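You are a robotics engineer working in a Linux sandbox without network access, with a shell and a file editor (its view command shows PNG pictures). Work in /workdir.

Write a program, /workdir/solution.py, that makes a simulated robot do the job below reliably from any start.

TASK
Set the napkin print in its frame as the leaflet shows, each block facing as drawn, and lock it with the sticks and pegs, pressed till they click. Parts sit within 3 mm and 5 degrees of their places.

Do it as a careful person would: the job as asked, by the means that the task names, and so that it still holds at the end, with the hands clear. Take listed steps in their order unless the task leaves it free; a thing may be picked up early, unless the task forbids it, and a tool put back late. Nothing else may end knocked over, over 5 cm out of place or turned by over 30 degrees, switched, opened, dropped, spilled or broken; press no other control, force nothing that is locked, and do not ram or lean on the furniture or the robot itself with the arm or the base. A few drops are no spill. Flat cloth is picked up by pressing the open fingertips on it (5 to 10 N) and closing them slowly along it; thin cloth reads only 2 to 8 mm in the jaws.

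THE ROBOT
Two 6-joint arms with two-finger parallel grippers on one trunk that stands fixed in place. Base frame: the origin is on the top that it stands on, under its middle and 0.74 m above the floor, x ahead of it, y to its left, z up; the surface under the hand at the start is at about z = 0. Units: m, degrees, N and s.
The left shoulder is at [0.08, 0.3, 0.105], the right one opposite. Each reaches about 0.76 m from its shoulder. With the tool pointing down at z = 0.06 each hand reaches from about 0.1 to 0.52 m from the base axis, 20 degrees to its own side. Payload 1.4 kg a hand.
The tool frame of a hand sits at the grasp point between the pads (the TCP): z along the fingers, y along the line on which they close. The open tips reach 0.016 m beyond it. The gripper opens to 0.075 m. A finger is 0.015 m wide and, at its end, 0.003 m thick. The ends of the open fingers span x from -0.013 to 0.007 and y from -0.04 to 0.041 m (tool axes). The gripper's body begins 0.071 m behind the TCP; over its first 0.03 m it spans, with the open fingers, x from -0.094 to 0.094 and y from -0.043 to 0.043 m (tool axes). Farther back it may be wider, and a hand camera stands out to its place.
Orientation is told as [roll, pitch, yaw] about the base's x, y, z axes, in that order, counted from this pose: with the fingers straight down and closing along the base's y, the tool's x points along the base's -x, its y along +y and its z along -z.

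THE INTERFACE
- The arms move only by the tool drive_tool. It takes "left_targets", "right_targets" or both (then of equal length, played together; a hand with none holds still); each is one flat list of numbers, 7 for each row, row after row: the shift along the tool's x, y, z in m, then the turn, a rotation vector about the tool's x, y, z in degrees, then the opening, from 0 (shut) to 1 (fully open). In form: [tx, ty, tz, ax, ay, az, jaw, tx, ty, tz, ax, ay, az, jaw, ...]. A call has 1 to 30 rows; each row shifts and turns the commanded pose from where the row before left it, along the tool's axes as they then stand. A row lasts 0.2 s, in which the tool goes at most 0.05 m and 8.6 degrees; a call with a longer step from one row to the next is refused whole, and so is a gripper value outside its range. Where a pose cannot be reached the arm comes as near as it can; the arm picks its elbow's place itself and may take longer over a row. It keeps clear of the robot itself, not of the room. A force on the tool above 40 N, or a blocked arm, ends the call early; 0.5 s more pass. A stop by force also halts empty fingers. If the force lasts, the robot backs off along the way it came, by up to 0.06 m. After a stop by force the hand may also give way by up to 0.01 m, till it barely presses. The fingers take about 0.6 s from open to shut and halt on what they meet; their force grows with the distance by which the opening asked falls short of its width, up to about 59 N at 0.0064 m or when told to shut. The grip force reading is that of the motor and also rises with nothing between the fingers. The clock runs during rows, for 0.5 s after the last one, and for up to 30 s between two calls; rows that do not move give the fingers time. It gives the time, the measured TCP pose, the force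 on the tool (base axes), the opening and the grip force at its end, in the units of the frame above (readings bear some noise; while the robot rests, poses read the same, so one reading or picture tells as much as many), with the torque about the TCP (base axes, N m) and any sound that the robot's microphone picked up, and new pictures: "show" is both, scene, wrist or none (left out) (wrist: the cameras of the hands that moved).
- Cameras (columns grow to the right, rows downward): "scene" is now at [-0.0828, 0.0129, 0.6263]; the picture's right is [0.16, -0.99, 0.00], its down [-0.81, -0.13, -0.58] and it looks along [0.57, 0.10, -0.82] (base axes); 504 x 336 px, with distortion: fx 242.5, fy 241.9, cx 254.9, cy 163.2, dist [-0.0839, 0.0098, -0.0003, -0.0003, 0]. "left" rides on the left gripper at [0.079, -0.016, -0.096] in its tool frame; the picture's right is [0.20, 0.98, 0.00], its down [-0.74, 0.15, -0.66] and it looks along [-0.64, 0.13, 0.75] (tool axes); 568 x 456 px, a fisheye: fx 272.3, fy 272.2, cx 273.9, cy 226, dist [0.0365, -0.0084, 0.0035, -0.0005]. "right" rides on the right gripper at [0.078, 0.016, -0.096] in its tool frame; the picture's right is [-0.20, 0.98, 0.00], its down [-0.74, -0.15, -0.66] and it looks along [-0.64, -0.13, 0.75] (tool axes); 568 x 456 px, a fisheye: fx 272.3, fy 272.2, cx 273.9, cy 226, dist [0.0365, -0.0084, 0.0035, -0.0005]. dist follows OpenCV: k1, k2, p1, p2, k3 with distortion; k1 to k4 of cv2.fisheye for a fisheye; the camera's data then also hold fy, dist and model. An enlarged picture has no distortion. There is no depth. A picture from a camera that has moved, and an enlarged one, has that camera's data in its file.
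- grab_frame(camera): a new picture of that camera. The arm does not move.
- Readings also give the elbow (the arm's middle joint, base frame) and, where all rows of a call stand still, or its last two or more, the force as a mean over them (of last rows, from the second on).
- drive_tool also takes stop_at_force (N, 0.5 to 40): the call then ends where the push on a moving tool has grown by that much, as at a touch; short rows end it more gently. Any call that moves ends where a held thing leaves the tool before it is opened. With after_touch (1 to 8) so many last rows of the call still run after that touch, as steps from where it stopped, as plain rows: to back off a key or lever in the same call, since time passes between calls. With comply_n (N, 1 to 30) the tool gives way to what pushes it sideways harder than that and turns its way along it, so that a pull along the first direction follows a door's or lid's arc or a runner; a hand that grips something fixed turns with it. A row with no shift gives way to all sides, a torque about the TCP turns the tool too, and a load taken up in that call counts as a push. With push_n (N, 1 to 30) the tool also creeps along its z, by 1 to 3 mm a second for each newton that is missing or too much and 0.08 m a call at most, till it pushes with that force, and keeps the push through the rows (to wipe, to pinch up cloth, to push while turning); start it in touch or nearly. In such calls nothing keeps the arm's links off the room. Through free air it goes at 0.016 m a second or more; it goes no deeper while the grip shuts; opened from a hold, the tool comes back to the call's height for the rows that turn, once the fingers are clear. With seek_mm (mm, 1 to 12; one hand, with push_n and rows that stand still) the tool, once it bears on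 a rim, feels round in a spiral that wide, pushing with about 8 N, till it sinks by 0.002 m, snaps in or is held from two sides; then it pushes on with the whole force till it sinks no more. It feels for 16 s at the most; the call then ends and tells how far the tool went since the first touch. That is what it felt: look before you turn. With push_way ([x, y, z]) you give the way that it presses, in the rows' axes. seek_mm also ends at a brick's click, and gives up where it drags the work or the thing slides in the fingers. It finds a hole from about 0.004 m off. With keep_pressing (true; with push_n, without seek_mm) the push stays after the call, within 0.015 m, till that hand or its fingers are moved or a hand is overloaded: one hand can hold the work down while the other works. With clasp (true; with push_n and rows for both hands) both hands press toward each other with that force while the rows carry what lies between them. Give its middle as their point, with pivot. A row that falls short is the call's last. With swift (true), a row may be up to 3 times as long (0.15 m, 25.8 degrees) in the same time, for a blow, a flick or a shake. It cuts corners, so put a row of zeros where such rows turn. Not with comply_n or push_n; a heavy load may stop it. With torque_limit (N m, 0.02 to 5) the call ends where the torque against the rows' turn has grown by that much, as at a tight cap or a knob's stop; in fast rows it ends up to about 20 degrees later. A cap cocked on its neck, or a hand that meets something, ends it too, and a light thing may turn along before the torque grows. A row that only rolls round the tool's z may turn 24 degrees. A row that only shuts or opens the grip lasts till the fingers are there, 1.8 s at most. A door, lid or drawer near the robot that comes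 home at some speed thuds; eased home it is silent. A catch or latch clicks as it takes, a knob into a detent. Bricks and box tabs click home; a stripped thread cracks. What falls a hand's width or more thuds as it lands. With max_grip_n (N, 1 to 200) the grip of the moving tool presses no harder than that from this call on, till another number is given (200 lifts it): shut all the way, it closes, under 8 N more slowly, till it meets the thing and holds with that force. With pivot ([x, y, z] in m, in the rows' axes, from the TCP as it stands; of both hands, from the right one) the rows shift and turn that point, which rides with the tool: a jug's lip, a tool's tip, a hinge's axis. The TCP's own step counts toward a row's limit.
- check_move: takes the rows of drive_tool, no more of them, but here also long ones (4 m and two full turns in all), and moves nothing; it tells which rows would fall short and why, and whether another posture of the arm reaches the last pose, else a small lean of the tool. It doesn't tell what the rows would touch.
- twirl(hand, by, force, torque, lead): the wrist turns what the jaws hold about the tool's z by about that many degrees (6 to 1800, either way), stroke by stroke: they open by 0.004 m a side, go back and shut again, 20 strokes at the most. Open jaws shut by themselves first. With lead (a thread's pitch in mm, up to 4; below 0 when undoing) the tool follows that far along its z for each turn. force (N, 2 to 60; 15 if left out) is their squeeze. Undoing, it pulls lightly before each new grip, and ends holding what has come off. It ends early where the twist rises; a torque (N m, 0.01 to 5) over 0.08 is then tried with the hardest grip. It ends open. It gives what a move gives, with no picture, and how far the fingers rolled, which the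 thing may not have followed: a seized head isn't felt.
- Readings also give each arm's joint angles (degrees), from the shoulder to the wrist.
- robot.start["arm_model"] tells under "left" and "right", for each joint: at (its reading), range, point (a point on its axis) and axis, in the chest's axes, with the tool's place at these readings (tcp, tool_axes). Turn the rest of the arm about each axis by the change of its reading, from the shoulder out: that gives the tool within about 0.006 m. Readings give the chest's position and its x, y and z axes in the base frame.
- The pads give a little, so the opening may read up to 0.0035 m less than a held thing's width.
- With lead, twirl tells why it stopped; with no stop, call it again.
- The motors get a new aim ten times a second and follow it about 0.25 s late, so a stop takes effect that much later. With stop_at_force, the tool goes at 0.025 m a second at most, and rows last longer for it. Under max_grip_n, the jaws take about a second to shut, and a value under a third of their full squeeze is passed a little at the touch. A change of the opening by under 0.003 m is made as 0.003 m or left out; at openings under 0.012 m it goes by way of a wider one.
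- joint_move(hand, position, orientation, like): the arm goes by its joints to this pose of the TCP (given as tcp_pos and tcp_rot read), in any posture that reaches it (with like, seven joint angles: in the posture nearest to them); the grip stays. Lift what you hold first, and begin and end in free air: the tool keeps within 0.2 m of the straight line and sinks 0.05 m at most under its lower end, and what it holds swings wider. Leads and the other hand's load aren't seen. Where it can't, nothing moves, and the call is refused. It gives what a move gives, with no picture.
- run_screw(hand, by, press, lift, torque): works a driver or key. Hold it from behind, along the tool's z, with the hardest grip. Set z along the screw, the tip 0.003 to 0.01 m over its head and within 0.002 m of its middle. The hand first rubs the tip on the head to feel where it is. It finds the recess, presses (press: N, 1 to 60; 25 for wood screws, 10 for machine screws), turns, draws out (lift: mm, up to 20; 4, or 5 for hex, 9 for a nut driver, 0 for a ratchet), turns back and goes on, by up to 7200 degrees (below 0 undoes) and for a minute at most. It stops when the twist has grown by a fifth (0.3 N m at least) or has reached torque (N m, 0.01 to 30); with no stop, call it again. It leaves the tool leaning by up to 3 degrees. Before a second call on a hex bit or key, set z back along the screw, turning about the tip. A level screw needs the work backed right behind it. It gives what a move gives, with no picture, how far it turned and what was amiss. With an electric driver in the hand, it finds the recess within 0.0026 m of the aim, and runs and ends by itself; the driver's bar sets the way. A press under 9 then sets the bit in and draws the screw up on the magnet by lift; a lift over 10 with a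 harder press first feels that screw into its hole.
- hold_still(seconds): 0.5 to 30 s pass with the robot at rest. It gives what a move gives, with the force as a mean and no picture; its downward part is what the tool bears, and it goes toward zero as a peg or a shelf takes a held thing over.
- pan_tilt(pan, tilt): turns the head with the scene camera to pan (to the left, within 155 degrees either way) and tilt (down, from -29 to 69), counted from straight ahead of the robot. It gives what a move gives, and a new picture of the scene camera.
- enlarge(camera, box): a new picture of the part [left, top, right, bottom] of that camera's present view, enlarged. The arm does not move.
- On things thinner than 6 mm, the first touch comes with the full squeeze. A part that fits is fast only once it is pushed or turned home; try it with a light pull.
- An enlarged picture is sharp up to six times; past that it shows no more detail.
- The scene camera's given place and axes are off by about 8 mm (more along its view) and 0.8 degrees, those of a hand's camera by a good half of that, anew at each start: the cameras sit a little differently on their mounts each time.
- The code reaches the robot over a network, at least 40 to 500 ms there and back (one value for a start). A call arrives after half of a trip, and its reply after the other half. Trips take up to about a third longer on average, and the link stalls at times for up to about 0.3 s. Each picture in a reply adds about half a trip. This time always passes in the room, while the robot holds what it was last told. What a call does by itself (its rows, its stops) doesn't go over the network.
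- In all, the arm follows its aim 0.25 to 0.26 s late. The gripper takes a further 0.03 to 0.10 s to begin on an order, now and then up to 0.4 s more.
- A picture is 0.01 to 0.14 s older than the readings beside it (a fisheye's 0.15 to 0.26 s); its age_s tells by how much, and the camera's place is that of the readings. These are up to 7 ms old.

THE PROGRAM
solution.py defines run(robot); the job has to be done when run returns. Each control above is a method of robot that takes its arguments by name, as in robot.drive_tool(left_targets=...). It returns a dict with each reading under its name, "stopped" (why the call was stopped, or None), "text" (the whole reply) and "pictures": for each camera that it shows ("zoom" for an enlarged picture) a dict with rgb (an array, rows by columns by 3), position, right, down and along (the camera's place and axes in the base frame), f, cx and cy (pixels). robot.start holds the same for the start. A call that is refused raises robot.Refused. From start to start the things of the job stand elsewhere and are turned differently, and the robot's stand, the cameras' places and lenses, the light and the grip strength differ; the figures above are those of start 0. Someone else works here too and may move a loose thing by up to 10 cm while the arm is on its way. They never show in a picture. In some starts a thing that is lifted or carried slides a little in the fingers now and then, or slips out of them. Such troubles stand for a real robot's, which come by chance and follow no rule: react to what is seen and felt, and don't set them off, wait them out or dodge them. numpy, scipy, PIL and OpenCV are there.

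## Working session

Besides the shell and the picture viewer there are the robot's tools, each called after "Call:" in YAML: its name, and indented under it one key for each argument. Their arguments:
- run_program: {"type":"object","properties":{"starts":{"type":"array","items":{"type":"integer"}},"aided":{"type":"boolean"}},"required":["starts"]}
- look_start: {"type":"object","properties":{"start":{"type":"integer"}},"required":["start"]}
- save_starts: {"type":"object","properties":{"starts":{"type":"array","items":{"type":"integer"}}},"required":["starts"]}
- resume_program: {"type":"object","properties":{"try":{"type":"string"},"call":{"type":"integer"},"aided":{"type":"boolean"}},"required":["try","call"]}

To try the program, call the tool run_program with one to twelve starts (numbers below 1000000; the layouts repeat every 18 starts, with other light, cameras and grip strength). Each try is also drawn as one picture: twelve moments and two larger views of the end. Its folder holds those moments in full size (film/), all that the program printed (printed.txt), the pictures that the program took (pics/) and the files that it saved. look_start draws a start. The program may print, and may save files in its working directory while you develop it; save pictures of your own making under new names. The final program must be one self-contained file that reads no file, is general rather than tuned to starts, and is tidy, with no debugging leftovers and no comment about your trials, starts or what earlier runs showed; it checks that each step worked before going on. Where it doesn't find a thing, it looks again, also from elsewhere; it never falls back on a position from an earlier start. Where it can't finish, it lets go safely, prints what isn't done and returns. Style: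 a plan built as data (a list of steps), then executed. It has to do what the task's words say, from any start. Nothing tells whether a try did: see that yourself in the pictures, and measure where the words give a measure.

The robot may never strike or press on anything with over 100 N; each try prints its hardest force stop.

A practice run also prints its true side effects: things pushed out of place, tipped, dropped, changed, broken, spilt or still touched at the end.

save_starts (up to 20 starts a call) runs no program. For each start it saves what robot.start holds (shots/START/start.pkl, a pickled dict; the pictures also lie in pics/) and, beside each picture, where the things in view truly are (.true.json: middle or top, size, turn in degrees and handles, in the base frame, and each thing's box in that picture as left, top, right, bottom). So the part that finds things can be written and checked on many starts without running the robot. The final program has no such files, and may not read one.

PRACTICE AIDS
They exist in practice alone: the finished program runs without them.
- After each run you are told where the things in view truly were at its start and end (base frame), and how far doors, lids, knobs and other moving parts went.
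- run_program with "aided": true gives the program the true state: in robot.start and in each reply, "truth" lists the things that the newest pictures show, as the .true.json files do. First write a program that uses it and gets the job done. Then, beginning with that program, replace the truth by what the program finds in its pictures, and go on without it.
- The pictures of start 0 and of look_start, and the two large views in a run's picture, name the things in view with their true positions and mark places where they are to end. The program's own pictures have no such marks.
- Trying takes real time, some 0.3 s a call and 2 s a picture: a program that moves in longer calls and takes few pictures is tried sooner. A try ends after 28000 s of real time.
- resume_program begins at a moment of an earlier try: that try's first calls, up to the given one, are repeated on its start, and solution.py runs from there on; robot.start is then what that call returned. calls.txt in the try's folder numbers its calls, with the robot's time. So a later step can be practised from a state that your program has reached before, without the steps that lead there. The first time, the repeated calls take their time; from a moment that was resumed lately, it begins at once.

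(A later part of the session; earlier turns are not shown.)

```bash
cd /workdir/dev; cat k_job.py
```

```text
class Arms:
    """Gets the two arms about, one at a time, and looks with them and with the head."""

    OVERHEAD = 55.0

    def __init__(self, robot):
        self.robot, self.world, self.busy = robot, None, None
        self.hands = [Hand(robot, "left"), Hand(robot, "right")]

    def outline(self, hand):
        points = gripper_points(round(hand.jaw if hand.held is None else hand.width))
        return points if hand.held is None else np.vstack([points, carry(hand.grip, hand.held.shape.skin[::3])])

    def raised(self, hand, T, height):
        return shifted(T, max(0, height - carry(T, self.outline(hand))[:, 2].min()) * Z)

    def travel(self, hand, T, tremble=False):
        """Brings a hand to T, once the other one is out of the way."""
        if self.busy is not hand:
            self.park()
        self.busy = hand
        self.fly(hand, T, tremble)

    def fly(self, hand, T, tremble=False):
        """Up, over everything that lies about, and down again."""
        obstacles, ways = self.world.obstacles(but=hand.held), []
        for tucked, height in itertools.product((False, True), (self.OVERHEAD, self.OVERHEAD + 30)):
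            up = hand.way(hand.goal, self.raised(hand, hand.goal, height), 14)
            over = self.raised(hand, T, height)
            down = [hand.posture(over)] + hand.way(over, T, 14)
            stops = [up[-1], *[hand.tucked(end) for end in (up[-1], down[0]) if tucked], down[0]]
            across = [joints for a, b in zip(stops, stops[1:]) for joints in hand.swing_to(a, b)]
            tools = np.array([hand.calibration.tool(joints) for joints in across])
            ways.append((clearance(carry(tools, self.outline(hand)), obstacles).min(), up + across + down))
            if ways[-1][0] > 10:
                break
        hand.play(max(ways, key=lambda way: way[0])[1], tremble)

    @staticmethod
    def parking(hand):
        outward = turn(math.copysign(100, hand.linkage.base[1]) * Z)
        return pose(hand.linkage.base + outward @ (320, 0, 130), outward @ DOWN)

    def park(self):
        if self.busy:
            self.fly(self.busy, self.parking(self.busy))
        self.busy = None

    def clear_view(self):
        """Parks both arms before anything is known of the room: they are drawn in first, and only then swung out."""
        for hand in self.hands:
            parked = hand.posture(self.parking(hand))
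            stops = [hand.wanted, hand.tucked(hand.wanted), hand.tucked(parked), parked]
            hand.play([joints for a, b in zip(stops, stops[1:]) for joints in hand.swing_to(a, b)])

    def choose(self, tools, costs, opening, room, purpose):
        """Of some tool poses, the cheapest that a hand can reach with so much room around it; and that hand."""
        tools = np.array(tools)
        free = room_for(tools, [opening] * len(tools), self.world.obstacles()) > room
        costs = [np.where(free, costs + reach_cost(hand, tools), np.inf) + 0.4 * (hand is not self.busy) for hand in self.hands]
        which, best = np.unravel_index(np.argmin(costs), np.shape(costs))
        if not np.isfinite(costs[which][best]):
            raise Trouble(f"no hand can get there to {purpose}")
        return self.hands[which], tools[best]

    def overview(self, pan):
        """One sharp view of the table, joined from enlarged pictures of the scene camera."""
        whole, tile = View(self.robot.pan_tilt(pan=pan, tilt=58)["pictures"]["scene"]), np.array([128, 85])
        table = whole.pixels(carry(inv(whole.pose), [(x, y, 0) for x in (50, 590) for y in (-620, 0, 620)]))
        low, high = np.maximum(table.min(0), 6), np.minimum(table.max(0), whole.size - 6)
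        starts = [np.linspace(a, b - size, math.ceil((b - a - 6) / (size - 6))).round() for a, b, size in zip(low, high, tile)]
        boxes = [[int(v) for v in (*corner, *(corner + tile))] for corner in itertools.product(*starts)]
        return mosaic([self.robot.enlarge(camera="scene", box=box)["pictures"]["zoom"] for box in boxes])

    def survey(self, pan=0):
        """Parks the arms and brings what is known of the table up to date."""
        self.park()
        for aside in (0, 15, -15):
            view = self.overview(pan + aside)
            if (seen := find_board(view)) is not None:
                break
        else:
            raise Trouble("the board with the frame is not to be seen")
        world = self.world = self.world or World(board_on_table(view.pose, seen))
        glance = Glance(view, world.board @ inv(seen))
        search = Search(glance)
        if world.leaflet is None:
            world.leaflet = find_leaflet(world, search)
        world.parts = [part for part in world.parts if world.still_there(glance, part)]
        find_parts(world, glance, search)

    def calibrate(self, hand):
        """Learns where a hand's camera sits and how the arm errs, from its fingers and from views of the frame."""
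        base, side, sightings = hand.linkage.base, np.sign(hand.linkage.base[1]), []
        for bearing, radius in ((-70, 190), (0, 200), (45, 260)):
            axes = turn(side * bearing * Z)
            self.travel(hand, pose(base + axes @ (radius, 0, 85), turn(-side * 30 * Z) @ axes @ DOWN))
            sightings.append(find_fingers(hand))
            if sightings[-1].match > 0.75:
                break
        hand.mount = max(sightings, key=lambda found: found.match).pose
        toward = self.world.frame[:3, 3] * [1, 1, 0] - base
        axes, reach = turn(heading(toward) * Z), min(np.linalg.norm(toward), 380)
        views = (((-30, 0, 110), 0, 10, 0), ((0, 0, 80), 80, 0, 0), ((0, 0, 80), -80, 0, 0), ((-60, 0, 80), 0, 35, 0),
                 ((-20, 50, 85), 0, 0, 30), ((-20, -50, 85), 20, 0, -30))
        good = 0
        for at, yaw, pitch, roll in views * 2:
            self.travel(hand, pose(base + axes @ (at + reach * X), axes @ turn(yaw * Z) @ turn(-pitch * Y) @ turn(roll * X) @ DOWN))
            good += self.world.glance(hand).match > 0
            if good == len(views):
                return
        raise Trouble(f"the {hand.side} hand's camera does not find the frame")

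    def prepare(self):
        self.clear_view()
        self.survey()
        for hand in self.hands:
            self.calibrate(hand)
        shifts = [hand.calibration.base() for hand in self.hands]
        self.world.robot = [solid.moved(T) for solid, T in zip(ROBOT_STAND, [np.mean(shifts, 0), *shifts])]

    def look_at(self, point, facing):
        """A hand camera's glance at a point, from as near to the direction `facing` as the arms allow."""
        ways = [turn(yaw * Z) @ turn(lean * Y) @ DOWN for yaw in range(0, 360, 20) for lean in (-30, -15, 0, 15, 30)]
        tools = [pose(point, R) @ pose((back, 0, -75)) for R in ways for back in (0, 50)]
        squarely = unit(carry(np.array(tools), [self.hands[0].mount[:3, 3]])[:, 0] - point) @ facing
        hand, tool = self.choose(tools, np.where(squarely > 0.3, -4 * squarely, np.inf), WIDE_OPEN, 10, "look")
        hand.jaw = WIDE_OPEN
        self.travel(hand, tool)
        return self.world.glance(hand)

    def look_for(self, kind):
        """Searches the table anew, with the head and then with the hands, until a loose part of a kind turns up."""
        def found():
            return any(part.kind == kind and part.step is None for part in self.world.parts)

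        for pan in (0, 20, -20):
            self.survey(pan)
            if found():
                return
        for y, x in itertools.product(range(-480, 481, 120), (150, 0, -170)):
            with contextlib.suppress(Trouble):
                glance = self.look_at(carry(self.world.board, (x, y, 20)), Z)
                find_parts(self.world, glance, Search(glance))
            if found():
                return
        raise Defeat(f"no {kind} is to be found")


class Job(Arms):
    """The skills, from carrying one part to setting the whole print."""

    # Taking and leaving.

    def pick(self, part, hop):
        """Takes a part as planned; returns False if it turns out to lie otherwise than thought."""
        hand, planned = hop.hand, part.pose
        hand.jaw = WIDE_OPEN
        self.travel(hand, part.pose @ hop.grasp @ pose(-50 * Z))
        for opening, back in ((hop.width + 24, 22), (hop.width + Route.PICK_GAP, 0)):
            if self.world.examine(self.world.glance(hand), part) < SEEN:
                raise Trouble(f"the {part.kind} is not where it was")
            distance, rotation = apart(part.pose, planned)
            if distance > 6 or rotation > 8:
                return False
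            hand.jaw = min(opening, WIDE_OPEN)
            hand.settle(part.pose @ hop.grasp @ pose(-back * Z))
        hand.open(0, max_grip_n=40)
        if not hop.width - 4.5 < hand.width < hop.width + 2:
            raise Trouble(f"the grip on the {part.kind} reads {hand.width:.1f} mm")
        expected = inv(hop.grasp)
        hand.held, hand.taken_at = part, part.pose
        hand.grip = pose((inv(hand.tool) @ part.pose)[:3, 3] * [1, 0, 1] + expected[1, 3] * Y, expected)
        return True

    def check_grip(self, hand):
        """Looks at the frame and at the part in the fingers, and corrects both the arm and the grip by that."""
        glance, part = self.world.glance(hand), hand.held
        tool = glance.camera @ inv(hand.mount)

        def sighting(shift=0 * X, spin=0):
            start = tool @ turned(shifted(hand.grip, shift), spin * Y, TIP * Z)
            return self.world.locate(glance, part, start, (2.5, 0.4, 2.5), (0.8, 4, 0.8), axes=tool[:3, :3])

        found = sighting()
        if found.match < 0.68:
            slides = itertools.product((0 * X, 6 * X, -6 * X, 5 * Z, -5 * Z), (0, -10, 10))
            found = max((sighting(*slide) for slide in slides), key=lambda other: other.match)
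        if found.match < 0.45:
            raise Trouble(f"the {part.kind} has slipped")
        hand.grip, part.pose = inv(tool) @ found.pose, found.pose
        return found.match

    def let_go(self, hand, rest, gap, away):
        hand.held.pose, hand.held = rest, None
        hand.open(hand.width + 1 + Route.RELEASE_GAP)
        if gap > Route.RELEASE_GAP:
            hand.open(hand.width + gap - Route.RELEASE_GAP)
        hand.move(shifted(hand.goal, away), step=8)

    def put_down(self, hand, release, rest):
        part = hand.held
        self.travel(hand, shifted(release, 20 * Z) @ inv(hand.grip))
        self.check_grip(hand)
        hand.settle(shifted(release, 1 * Z) @ inv(hand.grip))
        hand.move(shifted(release, -1.5 * Z) @ inv(hand.grip), step=2)
        self.let_go(hand, rest, 14, -45 * hand.goal[:3, 2])
        if self.world.examine(self.world.glance(hand), part) < SEEN:
            raise Trouble(f"the {part.kind} does not lie where it was put")

    def recover(self):
        """Puts back what is still held, frees the fingers, and looks over the table."""
        if hand := self.busy:
            hand.forget_aim()
            if hand.held and hand.width > 5:
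                with contextlib.suppress(Trouble):
                    self.fly(hand, shifted(hand.taken_at, Z) @ inv(hand.grip))
                hand.held.pose = hand.tool @ hand.grip
            hand.held = None
            if hand.jaw == 0 and hand.width > 3:
                hand.open(hand.width + 6)
        if self.world:
            self.survey()

    # Setting parts in the frame.

    def packed(self, step):
        """A part's place as the parts already set allow it."""
        T, half = step.pose, np.abs(step.pose[:3, :3]) @ SHAPES[step.kind].half
        for part in self.world.parts:
            if part.step not in (None, step) and part.kind != "peg":
                due, now = (carry(P, part.shape.corners) for P in (part.step.pose, inv(self.world.frame) @ part.pose))
                beyond = due.min(0) - step.pose[:3, 3] - half
                beside = np.abs(due.mean(0) - step.pose[:3, 3]) - half - np.ptp(due, axis=0) / 2
                for axis in (0, 1):
                    if abs(beyond[axis]) < 2 and beside[1 - axis] < 2:
                        T[axis, 3] = min(T[axis, 3], now[:, axis].min() - half[axis])
        return T

    def goals(self, step):
        """Where a part may be let go: at its place, or a finger's breadth short of it."""
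        if step.kind == "peg":
            return [Drop(self.world.frame @ step.pose @ pose(axes=turn(yaw * Z))) for yaw in range(0, 360, 15)]
        place = self.packed(step)
        gaps = {"long stick": [(7, 0), (9, 0)], "short stick": [(0, 8.5), (0, 10)]}.get(step.kind, [(0, 0), (8, 0), (0, 8)])
        return [Drop(self.world.frame @ shifted(place, (-x, -y, 0)) @ pose(axes=R), None, (x + y) / 10)
                for x, y in gaps for R in step.likenesses()]

    def lower_block(self, step, hand, release):
        """Lowers a block or a stick a little clear of its neighbours and slides it up to them."""
        frame = self.world.frame
        free = np.abs((inv(frame) @ release)[:2, 3] - self.packed(step)[:2, 3]) < 4
        slide = frame[:3, :2] @ free
        entry = shifted(release, -3.5 * slide)
        self.come_down(hand, entry, 27, 2)
        path = [shifted(entry, 1.2 * Z), shifted(release, 1.2 * Z + 2.5 * slide), shifted(release, -1.5 * Z + slide)]
        hand.move(*[T @ inv(hand.grip) for T in path], step=2)

    def lower_long_stick(self, step, hand, release):
        """The stick just fits between the walls: its left end goes in first, up to the wall, and then the other."""
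        left = self.world.frame[:3, 1]
        entry = turned(shifted(release, -4 * left + 8 * Z), -5 * self.world.frame[:3, 0])
        self.come_down(hand, entry, 27, 2)
        path = [shifted(entry, 1.5 * Z + 8 * left), shifted(release, 3 * left + Z), shifted(release, 2 * left - 2 * Z), shifted(release, -2 * Z)]
        hand.move(*[T @ inv(hand.grip) for T in path], step=2)

    def lower_peg(self, step, hand, release):
        """Feels for the hole with the peg's pilot, at the aim and then in rings around it."""
        self.come_down(hand, release, 32, 10)
        rings = [(radius, a) for radius, count in ((0, 1), (2, 6), (4, 10)) for a in np.arange(count) * 360 / count]
        for radius, a in rings:
            aim = shifted(release, turn(a * Z) @ X * radius)
            hand.settle(shifted(aim, 9.5 * Z) @ inv(hand.grip))
            hand.move(shifted(aim, 0.5 * Z) @ inv(hand.grip), step=2)
            if (hand.tool @ hand.grip)[2, 3] - release[2, 3] < 4.5:
                hand.move(shifted(aim, -4 * Z) @ inv(hand.grip), step=2, tremble=True)
                return
        raise Trouble(f"the {step.name} does not find its hole")

    def come_down(self, hand, entry, high, low):
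        """Brings the held part down over a pose, correcting by a look at two heights."""
        self.travel(hand, shifted(entry, (high + 2) * Z) @ inv(hand.grip), tremble=True)
        self.check_grip(hand)
        hand.settle(shifted(entry, high * Z) @ inv(hand.grip))
        hand.settle(shifted(entry, low * Z) @ inv(hand.grip))
        self.check_grip(hand)

    def set_in(self, step, hand, release):
        part = hand.held
        {"peg": self.lower_peg, "long stick": self.lower_long_stick}.get(step.kind, self.lower_block)(step, hand, release)
        rest = release if step.kind == "peg" else self.world.rested(part.kind, hand.tool @ hand.grip)
        self.let_go(hand, rest, Route.RELEASE_GAP, 30 * Z)
        part.pushes = 0
        self.check_place(hand, part, step)

    def check_place(self, hand, part, step):
        part.step = None
        if self.world.examine(self.world.glance(hand), part) < SEEN or not self.belongs(part, step):
            raise Trouble(f"the {step.name} is not in its place")
        part.step = step

    def misfit(self, part, step):
        """How far a part is from a step's place: x, y, z and the angle."""
        now, due = inv(self.world.frame) @ part.pose, step.pose
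        rotation = min(apart(now, due @ pose(axes=R))[1] for R in step.likenesses())
        return np.append(now[:3, 3] - due[:3, 3], angle(now[:3, 2], Z) if step.kind == "peg" else rotation)

    def belongs(self, part, step):
        """Whether a part stands so near a step's place that pushing or pressing will bring it home."""
        x, y, z, rotation = self.misfit(part, step)
        if step.kind == "peg":
            return math.hypot(x, y) < 7 and z < 6.5 and rotation < 22
        return -14 < x < 3 and -14 < y < 3 and z < 2.5 and rotation < 18

    def push(self, part, axis):
        """Pushes a part home along one of the frame's axes with the shut fingertips."""
        frame, way = self.world.frame, self.world.frame[:3, axis]
        across, place = np.cross(Z, way), frame @ part.step.pose
        rear, home = ((carry(T, part.shape.corners) @ way).min() for T in (part.pose, place))
        touch = part.pose[:3, 3] * [1, 1, 0] + (rear - 3 - part.pose[:3, 3] @ way) * way
        if part.kind == "long stick":
            touch += HOLES[0, 1] * frame[:3, 1]
        tools, costs = [], []
        for height, side, roll, lean, gap in itertools.product((5, 11.5), (1, -1), (12, 22), range(-30, 31, 10), (3, 1.8)):
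            axes = turn(-roll * across) @ turn(lean * way) @ np.column_stack([side * across, side * way, -Z])
            tip = touch + (BOARD_TOP + FLOOR + height + 6 * abs(math.sin(math.radians(lean)))) * Z
            tools.append(pose(tip - gap * way - TIP * axes[:, 2], axes))
            costs.append(height / 12 - gap / 10)
        part.pushes += 1
        hand, start = self.choose(tools, np.array(costs), 0, 1.2, f"push the {part.step.name}")
        hand.jaw = 0.0
        self.travel(hand, shifted(start, 24 * Z), tremble=True)
        self.world.glance(hand)
        hand.settle(start)
        end = shifted(start, (home - 3 - carry(start, TIP * Z) @ way) * way)
        hand.move(end, step=2)
        hand.bear((5 if "stick" in part.kind else 2) * way)
        hand.play(hand.swing_to(hand.wanted, hand.posture(shifted(hand.tool, -2 * way)), 6))
        hand.move(shifted(hand.goal, 30 * Z - 3 * way), step=8)
        part.pose = shifted(pose(part.pose[:3, 3], nearest_like(part.pose, place)), -self.misfit(part, part.step)[axis] * way)
        self.check_place(hand, part, part.step)

    def press(self, part):
        """Presses a standing peg down with the shut fingertips, harder and harder, until it clicks."""
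        seat = carry(self.world.frame @ part.step.pose, part.shape.half[2] * Z)
        ways = [turn(yaw * Z) @ turn(lean * Y) @ DOWN for yaw in range(0, 360, 15) for lean in (0, 7, 14)]
        part.pushes += 1
        hand, tool = self.choose([pose(seat + 12 * Z, R) @ pose(-TIP * Z) for R in ways], np.zeros(len(ways)), 0, 2, f"press the {part.step.name}")
        hand.jaw = 0.0
        self.travel(hand, shifted(tool, 15 * Z), tremble=True)
        self.check_place(hand, part, part.step)
        top = carry(part.pose, part.shape.half[2] * Z)
        over = shifted(tool, (top - seat) * [0.7, 0.7, 0])
        hand.settle(shifted(over, (top[2] - seat[2] - 9) * Z))
        hand.move(shifted(over, -12 * Z), step=2)
        seated = hand.wanted
        for force in (6, 12, 18, 24, 30):
            hand.bear(-force * Z, seated)
            part.locked |= "click" in hand.heard
            if part.locked:
                break
        hand.bear(0 * Z, seated)
        hand.move(shifted(hand.goal, 30 * Z), step=8)
        self.check_place(hand, part, part.step)

    # Working through the plan.

    def fetch(self, step):
        """Carries a part for a step one leg of its way to the frame."""
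        loose = [part for part in self.world.parts if part.kind == step.kind and part.step is None]
        for part in loose:
            if self.belongs(part, step):
                part.step = step
                return
        if not loose:
            return self.look_for(step.kind)
        goals = self.goals(step)
        hops = [(hop, part) for part in loose if (hop := Route(self.world, self.hands, part, goals).first_hop())]
        if not hops:
            raise Trouble(f"no hand can take the {step.kind}")
        hop, part = min(hops, key=lambda option: option[0].cost - 10 * self.world.in_frame(option[1].pose[:3, 3]))
        if not part.ink_known and part.looks < 4:
            part.looks += 1
            with contextlib.suppress(Trouble):
                return self.world.examine(self.look_at(part.pose[:3, 3], part.pose[:3, 2]), part)
        if self.pick(part, hop):
            if hop.rest is None:
                self.set_in(step, hop.hand, hop.release)
            else:
                self.put_down(hop.hand, hop.release, hop.rest)

    def next_action(self, step):
        """What a step still needs, as a function to call; None once it is done."""
        part = self.world.part_for(step)
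        if part is None:
            return lambda: self.fetch(step)
        if step.kind == "peg":
            return None if part.locked else lambda: self.press(part)
        later = PLAN[PLAN.index(step) + 1:]
        shut_in = [other for other in later if self.world.part_for(other) and (other.kind == "peg" or "stick" not in step.kind)]
        short = -self.misfit(part, step)[:2] * {"short stick": [0.3, 1], "long stick": [1, 0]}.get(step.kind, 1)
        if shut_in or part.pushes >= 3 or short.max() < (0.9 if "stick" in step.kind else 2.8):
            return None
        return lambda: self.push(part, short.argmax())

    def work(self, plan):
        troubles = 0
        for _ in range(150):
            action = next(filter(None, map(self.next_action, plan)), None)
            if action is None:
                return
            try:
                action()
            except (Trouble, self.robot.Refused) as trouble:
                print(f"Trying again: {trouble}.")
                if (troubles := troubles + 1) > 15:
                    break
                self.recover()
        raise Defeat("too many attempts have failed")
```

```bash
cd /workdir/dev; cat k_plan.py k_steps.py k_run.py k_shapes.py
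```

```text
def room_for(tools, openings, solids):
    points = np.array([gripper_points(round(opening)) for opening in openings])
    return clearance(points @ tools[:, :3, :3].transpose(0, 2, 1) + tools[:, None, :3, 3], solids)


def reach_cost(hand, tools, rise=18):
    """What it costs a hand to take these poses, coming from above; infinite where it cannot."""
    stack = np.array([tools, tools])
    stack[1, ..., 2, 3] += rise
    margin = hand.linkage.margin(hand.calibration.joints_for(stack, hand.linkage.at)).min(0)
    lean = np.degrees(np.arccos(np.clip(-tools[..., 2, 2], -1, 1)))
    return np.where(margin > 3, 0.5 * (lean / 30) ** 2 + 0.04 * np.maximum(12 - margin, 0), np.inf)


@functools.cache
def grasps_of(kind):
    """The ways to hold a part: tool poses in its axes, the widths between the pads, and what each costs."""
    shape, found = SHAPES[kind], []
    if kind == "peg":
        holds = [(turn(roll * Z) @ Y, Z, z * Z, width, cost + abs(roll) / 80) for roll in (0, -25, 25) for z, width, cost in ((16, 20.6, 0), (1, 11.8, 0.6))]
        depths = [(4, 0), (1.5, 0.4)]
    else:
        middles = [(0, 0)] + [(way * (shape.half[0] - 13), 1) for way in (1, -1) if shape.half[0] > 30]
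        holds = [(face, np.roll(face, 1), x * X, 2 * shape.half @ face, cost) for face in (X, Y, Z) if shape.half @ face < 30
                 for x, cost in middles if x * face[0] == 0]
        depths = [(4.5, 0), (2, 0.1), (0, 0.2), (-2, 0.5)]
    for (face, first, middle, width, cost), sign, lean in itertools.product(holds, (1, -1), range(0, 360, 15)):
        approach = turn(face * lean) @ first
        axes = np.column_stack([np.cross(sign * face, approach), sign * face, approach])
        for depth, shallow in depths:
            grasp = pose(middle + (depth - TIP) * approach, axes)
            if clearance(carry(grasp, gripper_points(round(width + 2)))[None], shape.solids)[0] > 0:
                found.append((grasp, width, cost + shallow))
    return [np.array(column) for column in zip(*found)]


@dataclass
class Drop:
    """Where a part is let go, and where it then rests; `rest` is None at the part's final place."""
    release: np.ndarray
    rest: int = None
    cost: float = 0.0


@dataclass
class Hop:
    """One carry of a part by one hand."""
    hand: Hand
    grasp: np.ndarray
    width: float
    release: np.ndarray
    rest: np.ndarray
    cost: float


class Route:
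    """Finds the cheapest chain of carries that brings a part to its place, by way of free spots on the board."""

    CARRY, PICK_GAP, RELEASE_GAP = 2.0, 11.0, 4.0

    def __init__(self, world, hands, part, goals):
        self.world, self.hands, self.part = world, hands, part
        self.grasps, self.widths, self.costs = grasps_of(part.kind)
        self.solids = world.obstacles(but=part)
        self.rests, self.drops = [part.pose], list(goals)

    def first_hop(self):
        hop = self.search()
        if hop is None or hop.cost > 2 * self.CARRY + 1:
            self.add_stages()
            hop = self.search()
        return hop

    def add_stages(self):
        shape, present = self.part.shape, self.part.pose[2, :3]
        others = [solid for solid in self.solids if solid.corners[:, 2].max() > BOARD_TOP + 1]
        outline = np.linspace(shape.corners, shape.corners * [-1, 1, 1], 9).reshape(-1, 3)
        for lying, tilts in resting_ways(self.part.kind, present):
            spots = self.edge_spots() if tilts and shape.half[0] > 30 else self.free_spots(others)
            rests = [self.world.board @ pose((x, y, BOARD_TOP), turn(yaw * Z)) @ lying for x, y, yaw in spots]
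            for rest, room in zip(rests, clearance(carry(np.array(rests), outline), others)):
                if room >= 12:
                    self.rests.append(rest)
                    for tilt in [0 * X] + tilts:
                        release = rest @ pose(axes=turn(tilt))
                        release = shifted(release, (BOARD_TOP - carry(release, shape.corners)[:, 2].min()) * Z)
                        self.drops.append(Drop(release, len(self.rests) - 1, np.linalg.norm(tilt) / 50))

    def free_spots(self, others):
        """Places on the felt, well apart and near the middle between the arms, each with many headings."""
        grid = np.array(list(itertools.product(range(-105, 106, 15), range(-360, 361, 15), [BOARD_TOP + 5])))
        at, reach = carry(self.world.board, grid), min(self.part.shape.half[0], 15)
        room = clearance(at[:, None], others, 70.0) - reach
        spots = []
        for index in np.argsort(np.abs(at[:, 1]) + 0.5 * np.abs(at[:, 0] - 260) - 2 * room):
            if room[index] > 20 and all(math.dist(grid[index], spot) > 65 for spot in spots):
                spots.append(grid[index])
        return [(x, y, yaw) for x, y, _ in spots[:9] for yaw in range(0, 360, 30)]

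    def edge_spots(self):
        """Places where a long part's end juts out over the board's edge, so that a finger fits under it."""
        x, y = BOARD_HALF + 29 - self.part.shape.half[0]
        return ([(-x, along, yaw) for along in range(-360, 361, 30) for yaw in (0, 180)]
                + [(along, side * y, yaw) for along in range(-120, 121, 30) for side in (1, -1) for yaw in (90, -90)])

    def rough_costs(self, poses):
        """For each hand, grasp and pose of the part: the cost as far as the reach and the table decide it."""
        tools = np.array(poses) @ self.grasps[:, None]
        result = np.full((len(self.hands), *tools.shape[:2]), np.inf)
        fair = tools[..., 2, 2] < -0.25
        fair[fair] = carry(tools[fair], np.vstack([solid.corners for solid in HAND_BODY]))[..., 2].min(1) > 1
        for costs, hand in zip(result, self.hands):
            costs[fair] = reach_cost(hand, tools[fair])
        return result

    def refine(self, costs, place, gap):
        """Adds to the costs of holding the part at one pose what the lack of room there costs."""
        open_to = np.flatnonzero(np.isfinite(costs).any(0))
        room = room_for(place @ self.grasps[open_to], self.widths[open_to] + gap, self.solids)
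        costs[:, open_to] += np.where(room > 0.9, 0.15 * np.maximum(3.5 - room, 0), np.inf)

    def search(self):
        take, leave = self.rough_costs(self.rests), self.rough_costs([drop.release for drop in self.drops])
        take += self.costs[:, None] + self.CARRY
        leads_to = np.array([-1 if drop.rest is None else drop.rest for drop in self.drops])
        extra, refined = np.array([drop.cost for drop in self.drops]), set()
        while True:
            to_go, choices = np.full(len(self.rests), np.inf), []
            for _ in range(3):
                after = leave + (extra + np.append(to_go, 0)[leads_to])
                total = (take + after.min(-1)[..., None]).reshape(-1, len(self.rests))
                to_go = total.min(0)
                choices.insert(0, (total.argmin(0), after.argmin(-1).ravel()))
            if not np.isfinite(to_go[0]):
                return None
            rest, hops, known = 0, [], len(refined)
            for holds, drops in choices:
                drop = drops[holds[rest]]
                hops.append((*divmod(holds[rest], len(self.grasps)), self.drops[drop]))
                for key, costs, place, gap in ((("take", rest), take[..., rest], self.rests[rest], self.PICK_GAP),
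                                               (("leave", drop), leave[..., drop], self.drops[drop].release, self.RELEASE_GAP)):
                    if key not in refined and np.isfinite(costs).any():
                        refined.add(key)
                        self.refine(costs, place, gap)
                if (rest := leads_to[drop]) < 0:
                    break
            if len(refined) == known:
                hand, grasp, drop = hops[0]
                return Hop(self.hands[hand], self.grasps[grasp], self.widths[grasp], drop.release,
                           None if drop.rest is None else self.rests[drop.rest], to_go[0])


def resting_ways(kind, up):
    """How a part may be laid down on the way: its poses on a top, each with the tilts from which it falls into it."""
    if kind == "peg":
        return [(PEG_LYING, [])]
    half, top = SHAPES[kind].half, nearest_axis(up)
    ways = [(top, [])]
    if top[2] < 1:
        tilts = [way * 20 * axis for way in (1, -1) for axis in ((X,) if half[0] > 30 else (X, Y))]
        ways += [(face, tilts) for face in ([Z, -Z] if "stick" in kind else [Z] if top[2] == 0 else [Y, -Y])]
    return [(pose(abs(half @ face) * Z, face_up(face)), tilts) for face, tilts in ways]


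@dataclass(frozen=True)
class Step:
    """One part's place in the frame's axes."""
    name: str
    kind: str
    x: float
    y: float
    yaw: float = 0.0

    @property
    def pose(self):
        height = 16.5 if self.kind == "peg" else SHAPES[self.kind].half[2]
        return pose((self.x, self.y, FLOOR + height), turn(self.yaw * Z))

    def likenesses(self):
        """The turns of the part that make no difference."""
        return [np.eye(3), *turn(180 * np.eye(3))] if "stick" in self.kind else [np.eye(3)]


# The leaflet, row by row from the far side; the print is packed into the frame's far left corner.
PLAN = [
    Step("far left corner", "corner", 49.5, 73.5, -90),
    Step("far border", "long border", 49.5, 13.5, -90),
    Step("far right corner", "corner", 49.5, -46.5, 180),
    Step("left border", "short border", 13.5, 73.5, 0),
    Step("flower", "flower", 13.5, 13.5, -90),
    Step("right border", "short border", 13.5, -46.5, 180),
    Step("near left corner", "corner", -22.5, 73.5, 0),
    Step("near border", "long border", -22.5, 13.5, 90),
    Step("near right corner", "corner", -22.5, -46.5, 90),
    Step("short stick", "short stick", 13.5, -63.5, 0),
    Step("long stick", "long stick", -39.5, 0, 90),
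    Step("near peg", "peg", *HOLES[0, :2]),
    Step("right peg", "peg", *HOLES[1, :2]),
]


def run(robot):
    job = Job(robot)
    try:
        job.prepare()
        job.work(PLAN)
        print("The print is set and locked.")
    except (Defeat, Trouble, robot.Refused) as reason:
        left = [step.name for step in PLAN if job.world is None or job.next_action(step)]
        print(f"Stopping, as {reason}. Not done: {', '.join(left)}.")
    job.park()
class Shape:
    """A rigid thing: the edges by which it is seen and the convex solids that it fills."""

    def __init__(self, rows, solids, colour=None, paint=None):
        """`paint` holds points at which its `colour` shows."""
        self.rows, self.solids, self.colour, self.paint = np.vstack(rows), solids, colour, paint
        self.corners = np.vstack([solid.corners for solid in solids])
        self.half = np.abs(self.corners).max(0)
        self.skin = np.vstack([self.corners, np.unique(box_edges(-self.half, self.half)[:, POINT], axis=0)])

    def edges(self, eye):
        return self.rows

    def image(self, view, distance):
        """The form of a picture in which its edges show best."""
        return view.log


def leaf(start, end, width):
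    start, end, t = np.array(start, float), np.array(end, float), np.arange(12) / 6
    across = unit(end - start)[::-1] * [1, -1]
    return start + np.outer(1 - np.abs(1 - t), end - start) + np.outer(width * np.sin(np.pi * t), across)


def bar(left, bottom, right, top):
    return np.array([(left, bottom), (right, bottom), (right, top), (left, top)], float)


def ring(centre, radius, contrast):
    ways = [turn(a * Z) @ X for a in range(0, 360, 24)]
    return [edge(centre + radius * u - 0.1 * np.cross(Z, u), centre + radius * u + 0.1 * np.cross(Z, u), u, [Z],
                 contrast) for u in ways]


class Block(Shape):
    """A wooden printing block with a raised, inked pattern on its +z face."""

    def __init__(self, length, width, ink, contrast, pattern):
        half = np.array([length / 2 - 0.2, width / 2 - 0.2, 11.6])
        rows = [box_edges(-half, half - 1.2 * Z, 0.6, 2.5 if length < 50 else 3.5)]
        for outline in pattern:
            for a, b in zip(outline, np.roll(outline, -1, 0)):
                out = unit([b[1] - a[1], a[0] - b[0], 0])
                rows += [edge((*a, z), (*b, z), out, (Z, side), contrast) for z, side in ((11.6, -out), (10.4, out))]
        paint = [(*(point + outline.mean(0)) / 2, 11.6) for outline in pattern[1:] for point in outline]
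        super().__init__(rows, [box(-half, half)], ink, np.array(paint))


def border_block(length):
    leaves = [leaf((x, -9.5), (x, 5.5), 4) for x in range(6 - length // 2, length // 2, 12)]
    return Block(length, 24, "blue", (1, 0.7, 0.1), [bar(1 - length / 2, 6.5, length / 2 - 1, 10.5)] + leaves)


def corner_block():
    angle_bar = np.array([(-10.5, -11), (-6.5, -11), (-6.5, 6.5), (11, 6.5), (11, 10.5), (-10.5, 10.5)])
    return Block(24, 24, "red", (0.3, 1, 0.7), [angle_bar, leaf((-5, 5), (9.2, -9.2), 5)])


def flower_block():
    leaves = [leaf((x, side * 1.1), (x + 14, side * 17), 3.5) for x in (-36, -22, -8) for side in (1, -1)]
    ways = [(turn(a * Z) @ X)[:2] for a in range(36, 360, 72)]
    petals = [leaf((28.2, 0) + 3.5 * u, (28.2, 0) + 16.1 * u, 4.75) for u in ways]
    return Block(96, 48, "green", (1, 0.5, 0.5), [bar(-42.2, -1, 13, 1)] + leaves + petals)


def stick(length):
    half = np.array([length / 2, 5, 9])
    return Shape([box_edges(-half, half, 1, 2.5, (-0.3, 0.4, 1))], [box(-half, half)], "brown", np.outer(np.linspace(-0.48, 0.48, 20), length * X))


class Peg(Shape):
    """A turned brass peg; its pilot points along -z."""

    PROFILE = ((-23.5, 2.8), (-22.2, 3.8), (-16.6, 3.8), (-16.5, 5.3), (-2.5, 5.9), (10.5, 5.9), (10.6, 10.3),
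               (21.3, 10.3), (23.5, 6.5))
    GOLD = (0.0, 0.0, 1.0)

    def __init__(self):
        ways = [turn(a * Z) @ X for a in range(0, 360, 30)]
        parts = (self.PROFILE[:3], self.PROFILE[3:6], self.PROFILE[6:])
        solids = [Solid([r * u + z * Z for z, r in part for u in ways]) for part in parts]
        super().__init__([np.zeros((0, 19))], solids, "gold", np.array(list(itertools.product((-2, 2), (-2, 2), range(-20, 21, 4)))))
        self.skin = np.array([np.interp(z, *np.transpose(self.PROFILE)) * u + z * Z for z in np.linspace(-23.5, 23.5, 22) for u in ways])

    def image(self, view, distance):
        """How little yellow each pixel is, with the brass's highlights painted over."""
        yellow = view.log[..., 1] - view.log[..., 2]
        yellow = np.minimum(yellow, np.percentile(yellow[::4, ::4][view.valid[::4, ::4] > 0], 15) + 0.8)
        return -cv2.morphologyEx(yellow, cv2.MORPH_CLOSE, disc(round(2.2 * view.focal[0] / distance)))[..., None] * np.float32(self.GOLD)

    def edges(self, eye):
        rows, bearing, distance = [], heading(eye), math.hypot(*eye[:2])
        for (z0, r0), (z1, r1) in zip(self.PROFILE, self.PROFILE[1:]):
            if z1 - z0 > 3:
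                limb = math.degrees(math.acos(np.clip((r0 + (r1 - r0) * (eye[2] - z0) / (z1 - z0)) / distance, -1, 1)))
                for u in turn(np.outer([bearing - limb, bearing + limb], Z)) @ X:
                    rows.append(edge(r0 * u + z0 * Z, r1 * u + z1 * Z, u, (), self.GOLD, 1, 1.6))
        for (z, r), way, arc in ((self.PROFILE[0], -1, 3), (self.PROFILE[6], -1, 7), (self.PROFILE[7], 1, 7)):
            side = bearing + (180 if way * (eye[2] - z) > 0 else 0)
            for a in np.linspace(-75, 75, 2 * arc + 1):
                if r < 4 or abs(a) > 40 or (way > 0 and abs(eye[2] - z) > 0.3 * distance):
                    u = turn((side + a) * Z) @ X
                    point, along = r * u + z * Z, 0.1 * np.cross(Z, u)
                    rows.append(edge(point - along, point + along, way * Z, (), self.GOLD))
        if abs(eye[2]) <= 0.3 * distance:
            across = 5 * turn((bearing + 90) * Z) @ X
            rows.append(edge(23.5 * Z - across, 23.5 * Z + across, Z, (), self.GOLD, 1, 1.6))
        return np.vstack(rows)


PEG_LYING = pose(8 * Z, turn(80 * Y))

# The frame's axes: x away from the robot, y to the left, z up from its underside.
FRAME_INNER, FRAME_OUTER, FLOOR, RIM = np.array([61.5, 85.5]), np.array([71.5, 95.5]), 9.9, 19.0
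HOLES = np.array([(-51.6, 13.0, FLOOR), (13.0, -75.6, FLOOR)])


def frame_shape():
    rows, solids = [], [box((*-FRAME_OUTER, 0), (*FRAME_OUTER, FLOOR))]
    for hole in HOLES:
        rows += ring(hole, 4.5, BRIGHTER)
    for out in (X, -X, Y, -Y):
        along = np.abs(np.cross(Z, out))

        def line(half, z):
            middle, arm = out * (half @ np.abs(out[:2])) + z * Z, along * (half @ along[:2] - 1)
            return middle - arm, middle + arm

        for ends, side, facing, contrast, weight in (
                (line(FRAME_INNER + 0.1, RIM), out, -out, BRIGHTER, 1), (line(FRAME_INNER, FLOOR - 0.2), -out, -out, BRIGHTER, 1),
                (line(FRAME_OUTER - 0.2, RIM), -out, out, BRIGHTER, 1), (line(FRAME_OUTER, 0), out, out, BRIGHTER, 0.4),
                (line(FRAME_INNER, RIM), out, out, ANY, 0.15), (line(FRAME_OUTER, RIM), out, -out, ANY, 0.25)):
            rows.append(edge(*ends, side, [facing], contrast, weight, 4))
        inner = FRAME_INNER * np.abs(out[:2]) + FRAME_OUTER * along[:2]
        solids.append(Solid([p for half in (inner, FRAME_OUTER) for z in (FLOOR, RIM) for p in line(half + along[:2], z)]))
    return Shape(rows, solids)


# The board's axes: as the frame's, from the middle of its underside. It carries a rack for the pegs.
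BOARD_HALF, BOARD_TOP = np.array([135.0, 400.0]), 9.0
RACK_LOW, RACK_HIGH = np.array([45.0, -370, BOARD_TOP]), np.array([85.0, -270, 21])
RACK_HOLES = np.array([(65.0, -295, 21), (65.0, -345, 21)])
FRAME_ON_BOARD = pose((-35, 0, BOARD_TOP))


def board_shape():
    felt = bar(*(4 - BOARD_HALF), *(BOARD_HALF - 4))
    rows = [edge((*a, BOARD_TOP), (*b, BOARD_TOP), (b[1] - a[1], a[0] - b[0], 0), [Z], (1, 0.6, 0.1), 1, 6)
            for a, b in zip(felt, np.roll(felt, -1, 0))]
    outer = bar(*-BOARD_HALF, *BOARD_HALF)
    for a, b in zip(outer, np.roll(outer, -1, 0)):
        out = (b[1] - a[1], a[0] - b[0], 0)
        rows += [edge((*a, z), (*b, z), out, [out], contrast, 0.4, 6) for z, contrast in ((BOARD_TOP, DARKER), (0, BRIGHTER))]
    rows += [box_edges(RACK_LOW, RACK_HIGH, 0.6, 4)] + ring(RACK_HOLES[0], 4.7, BRIGHTER) + ring(RACK_HOLES[1], 4.7, BRIGHTER)
    return Shape(rows, [box((*-BOARD_HALF, 0), (*BOARD_HALF, BOARD_TOP)), box(RACK_LOW, RACK_HIGH)])


def post(x, y, radius, height):
    return Solid([radius * turn(a * Z) @ X + (x, y, z) for a in range(0, 360, 45) for z in (0, height)])


def leaflet_shape():
    """The leaflet leans back; its axes start at the middle of its foot."""
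    ends, up = [210 * Y, -210 * Y], np.array([190.0, 0, 265])
    rows = [edge(*ends, X, (), (0, 0.3, 1), 1, 6)] + [edge(end, end + 0.15 * up, -end, (), (0, 0.3, 1), 1, 4) for end in ends]
    return Shape(rows, [Solid([end + corner for end in ends for corner in (0 * X, up - 25 * X, up * X)])])


class Group(Shape):
    """Several shapes at fixed poses, seen as one."""

    def __init__(self, members):
        self.members = members
        self.solids = [solid.moved(T) for shape, T in members for solid in shape.solids]

    def edges(self, eye):
        rows = [shape.edges(carry(inv(T), eye)).copy() for shape, T in self.members]
        for own, (_, T) in zip(rows, self.members):
            own[:, POINT] = carry(T, own[:, POINT])
            for columns in (ALONG, SIDE, FACE_A, FACE_B):
                own[:, columns] = own[:, columns] @ T[:3, :3].T
        return np.vstack(rows)


SHAPES = {"corner": corner_block(), "short border": border_block(48), "long border": border_block(96),
          "flower": flower_block(), "short stick": stick(95), "long stick": stick(170), "peg": Peg()}
FRAME, BOARD, LEAFLET = frame_shape(), board_shape(), leaflet_shape()


ROBOT_STAND = [post(0, 0, 48, 700), post(60, 300, 40, 130), post(60, -300, 40, 130)]
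DRESS_FORM = post(285, 470, 200, 800)  # In the board's axes: it stands beyond the far left corner.
```

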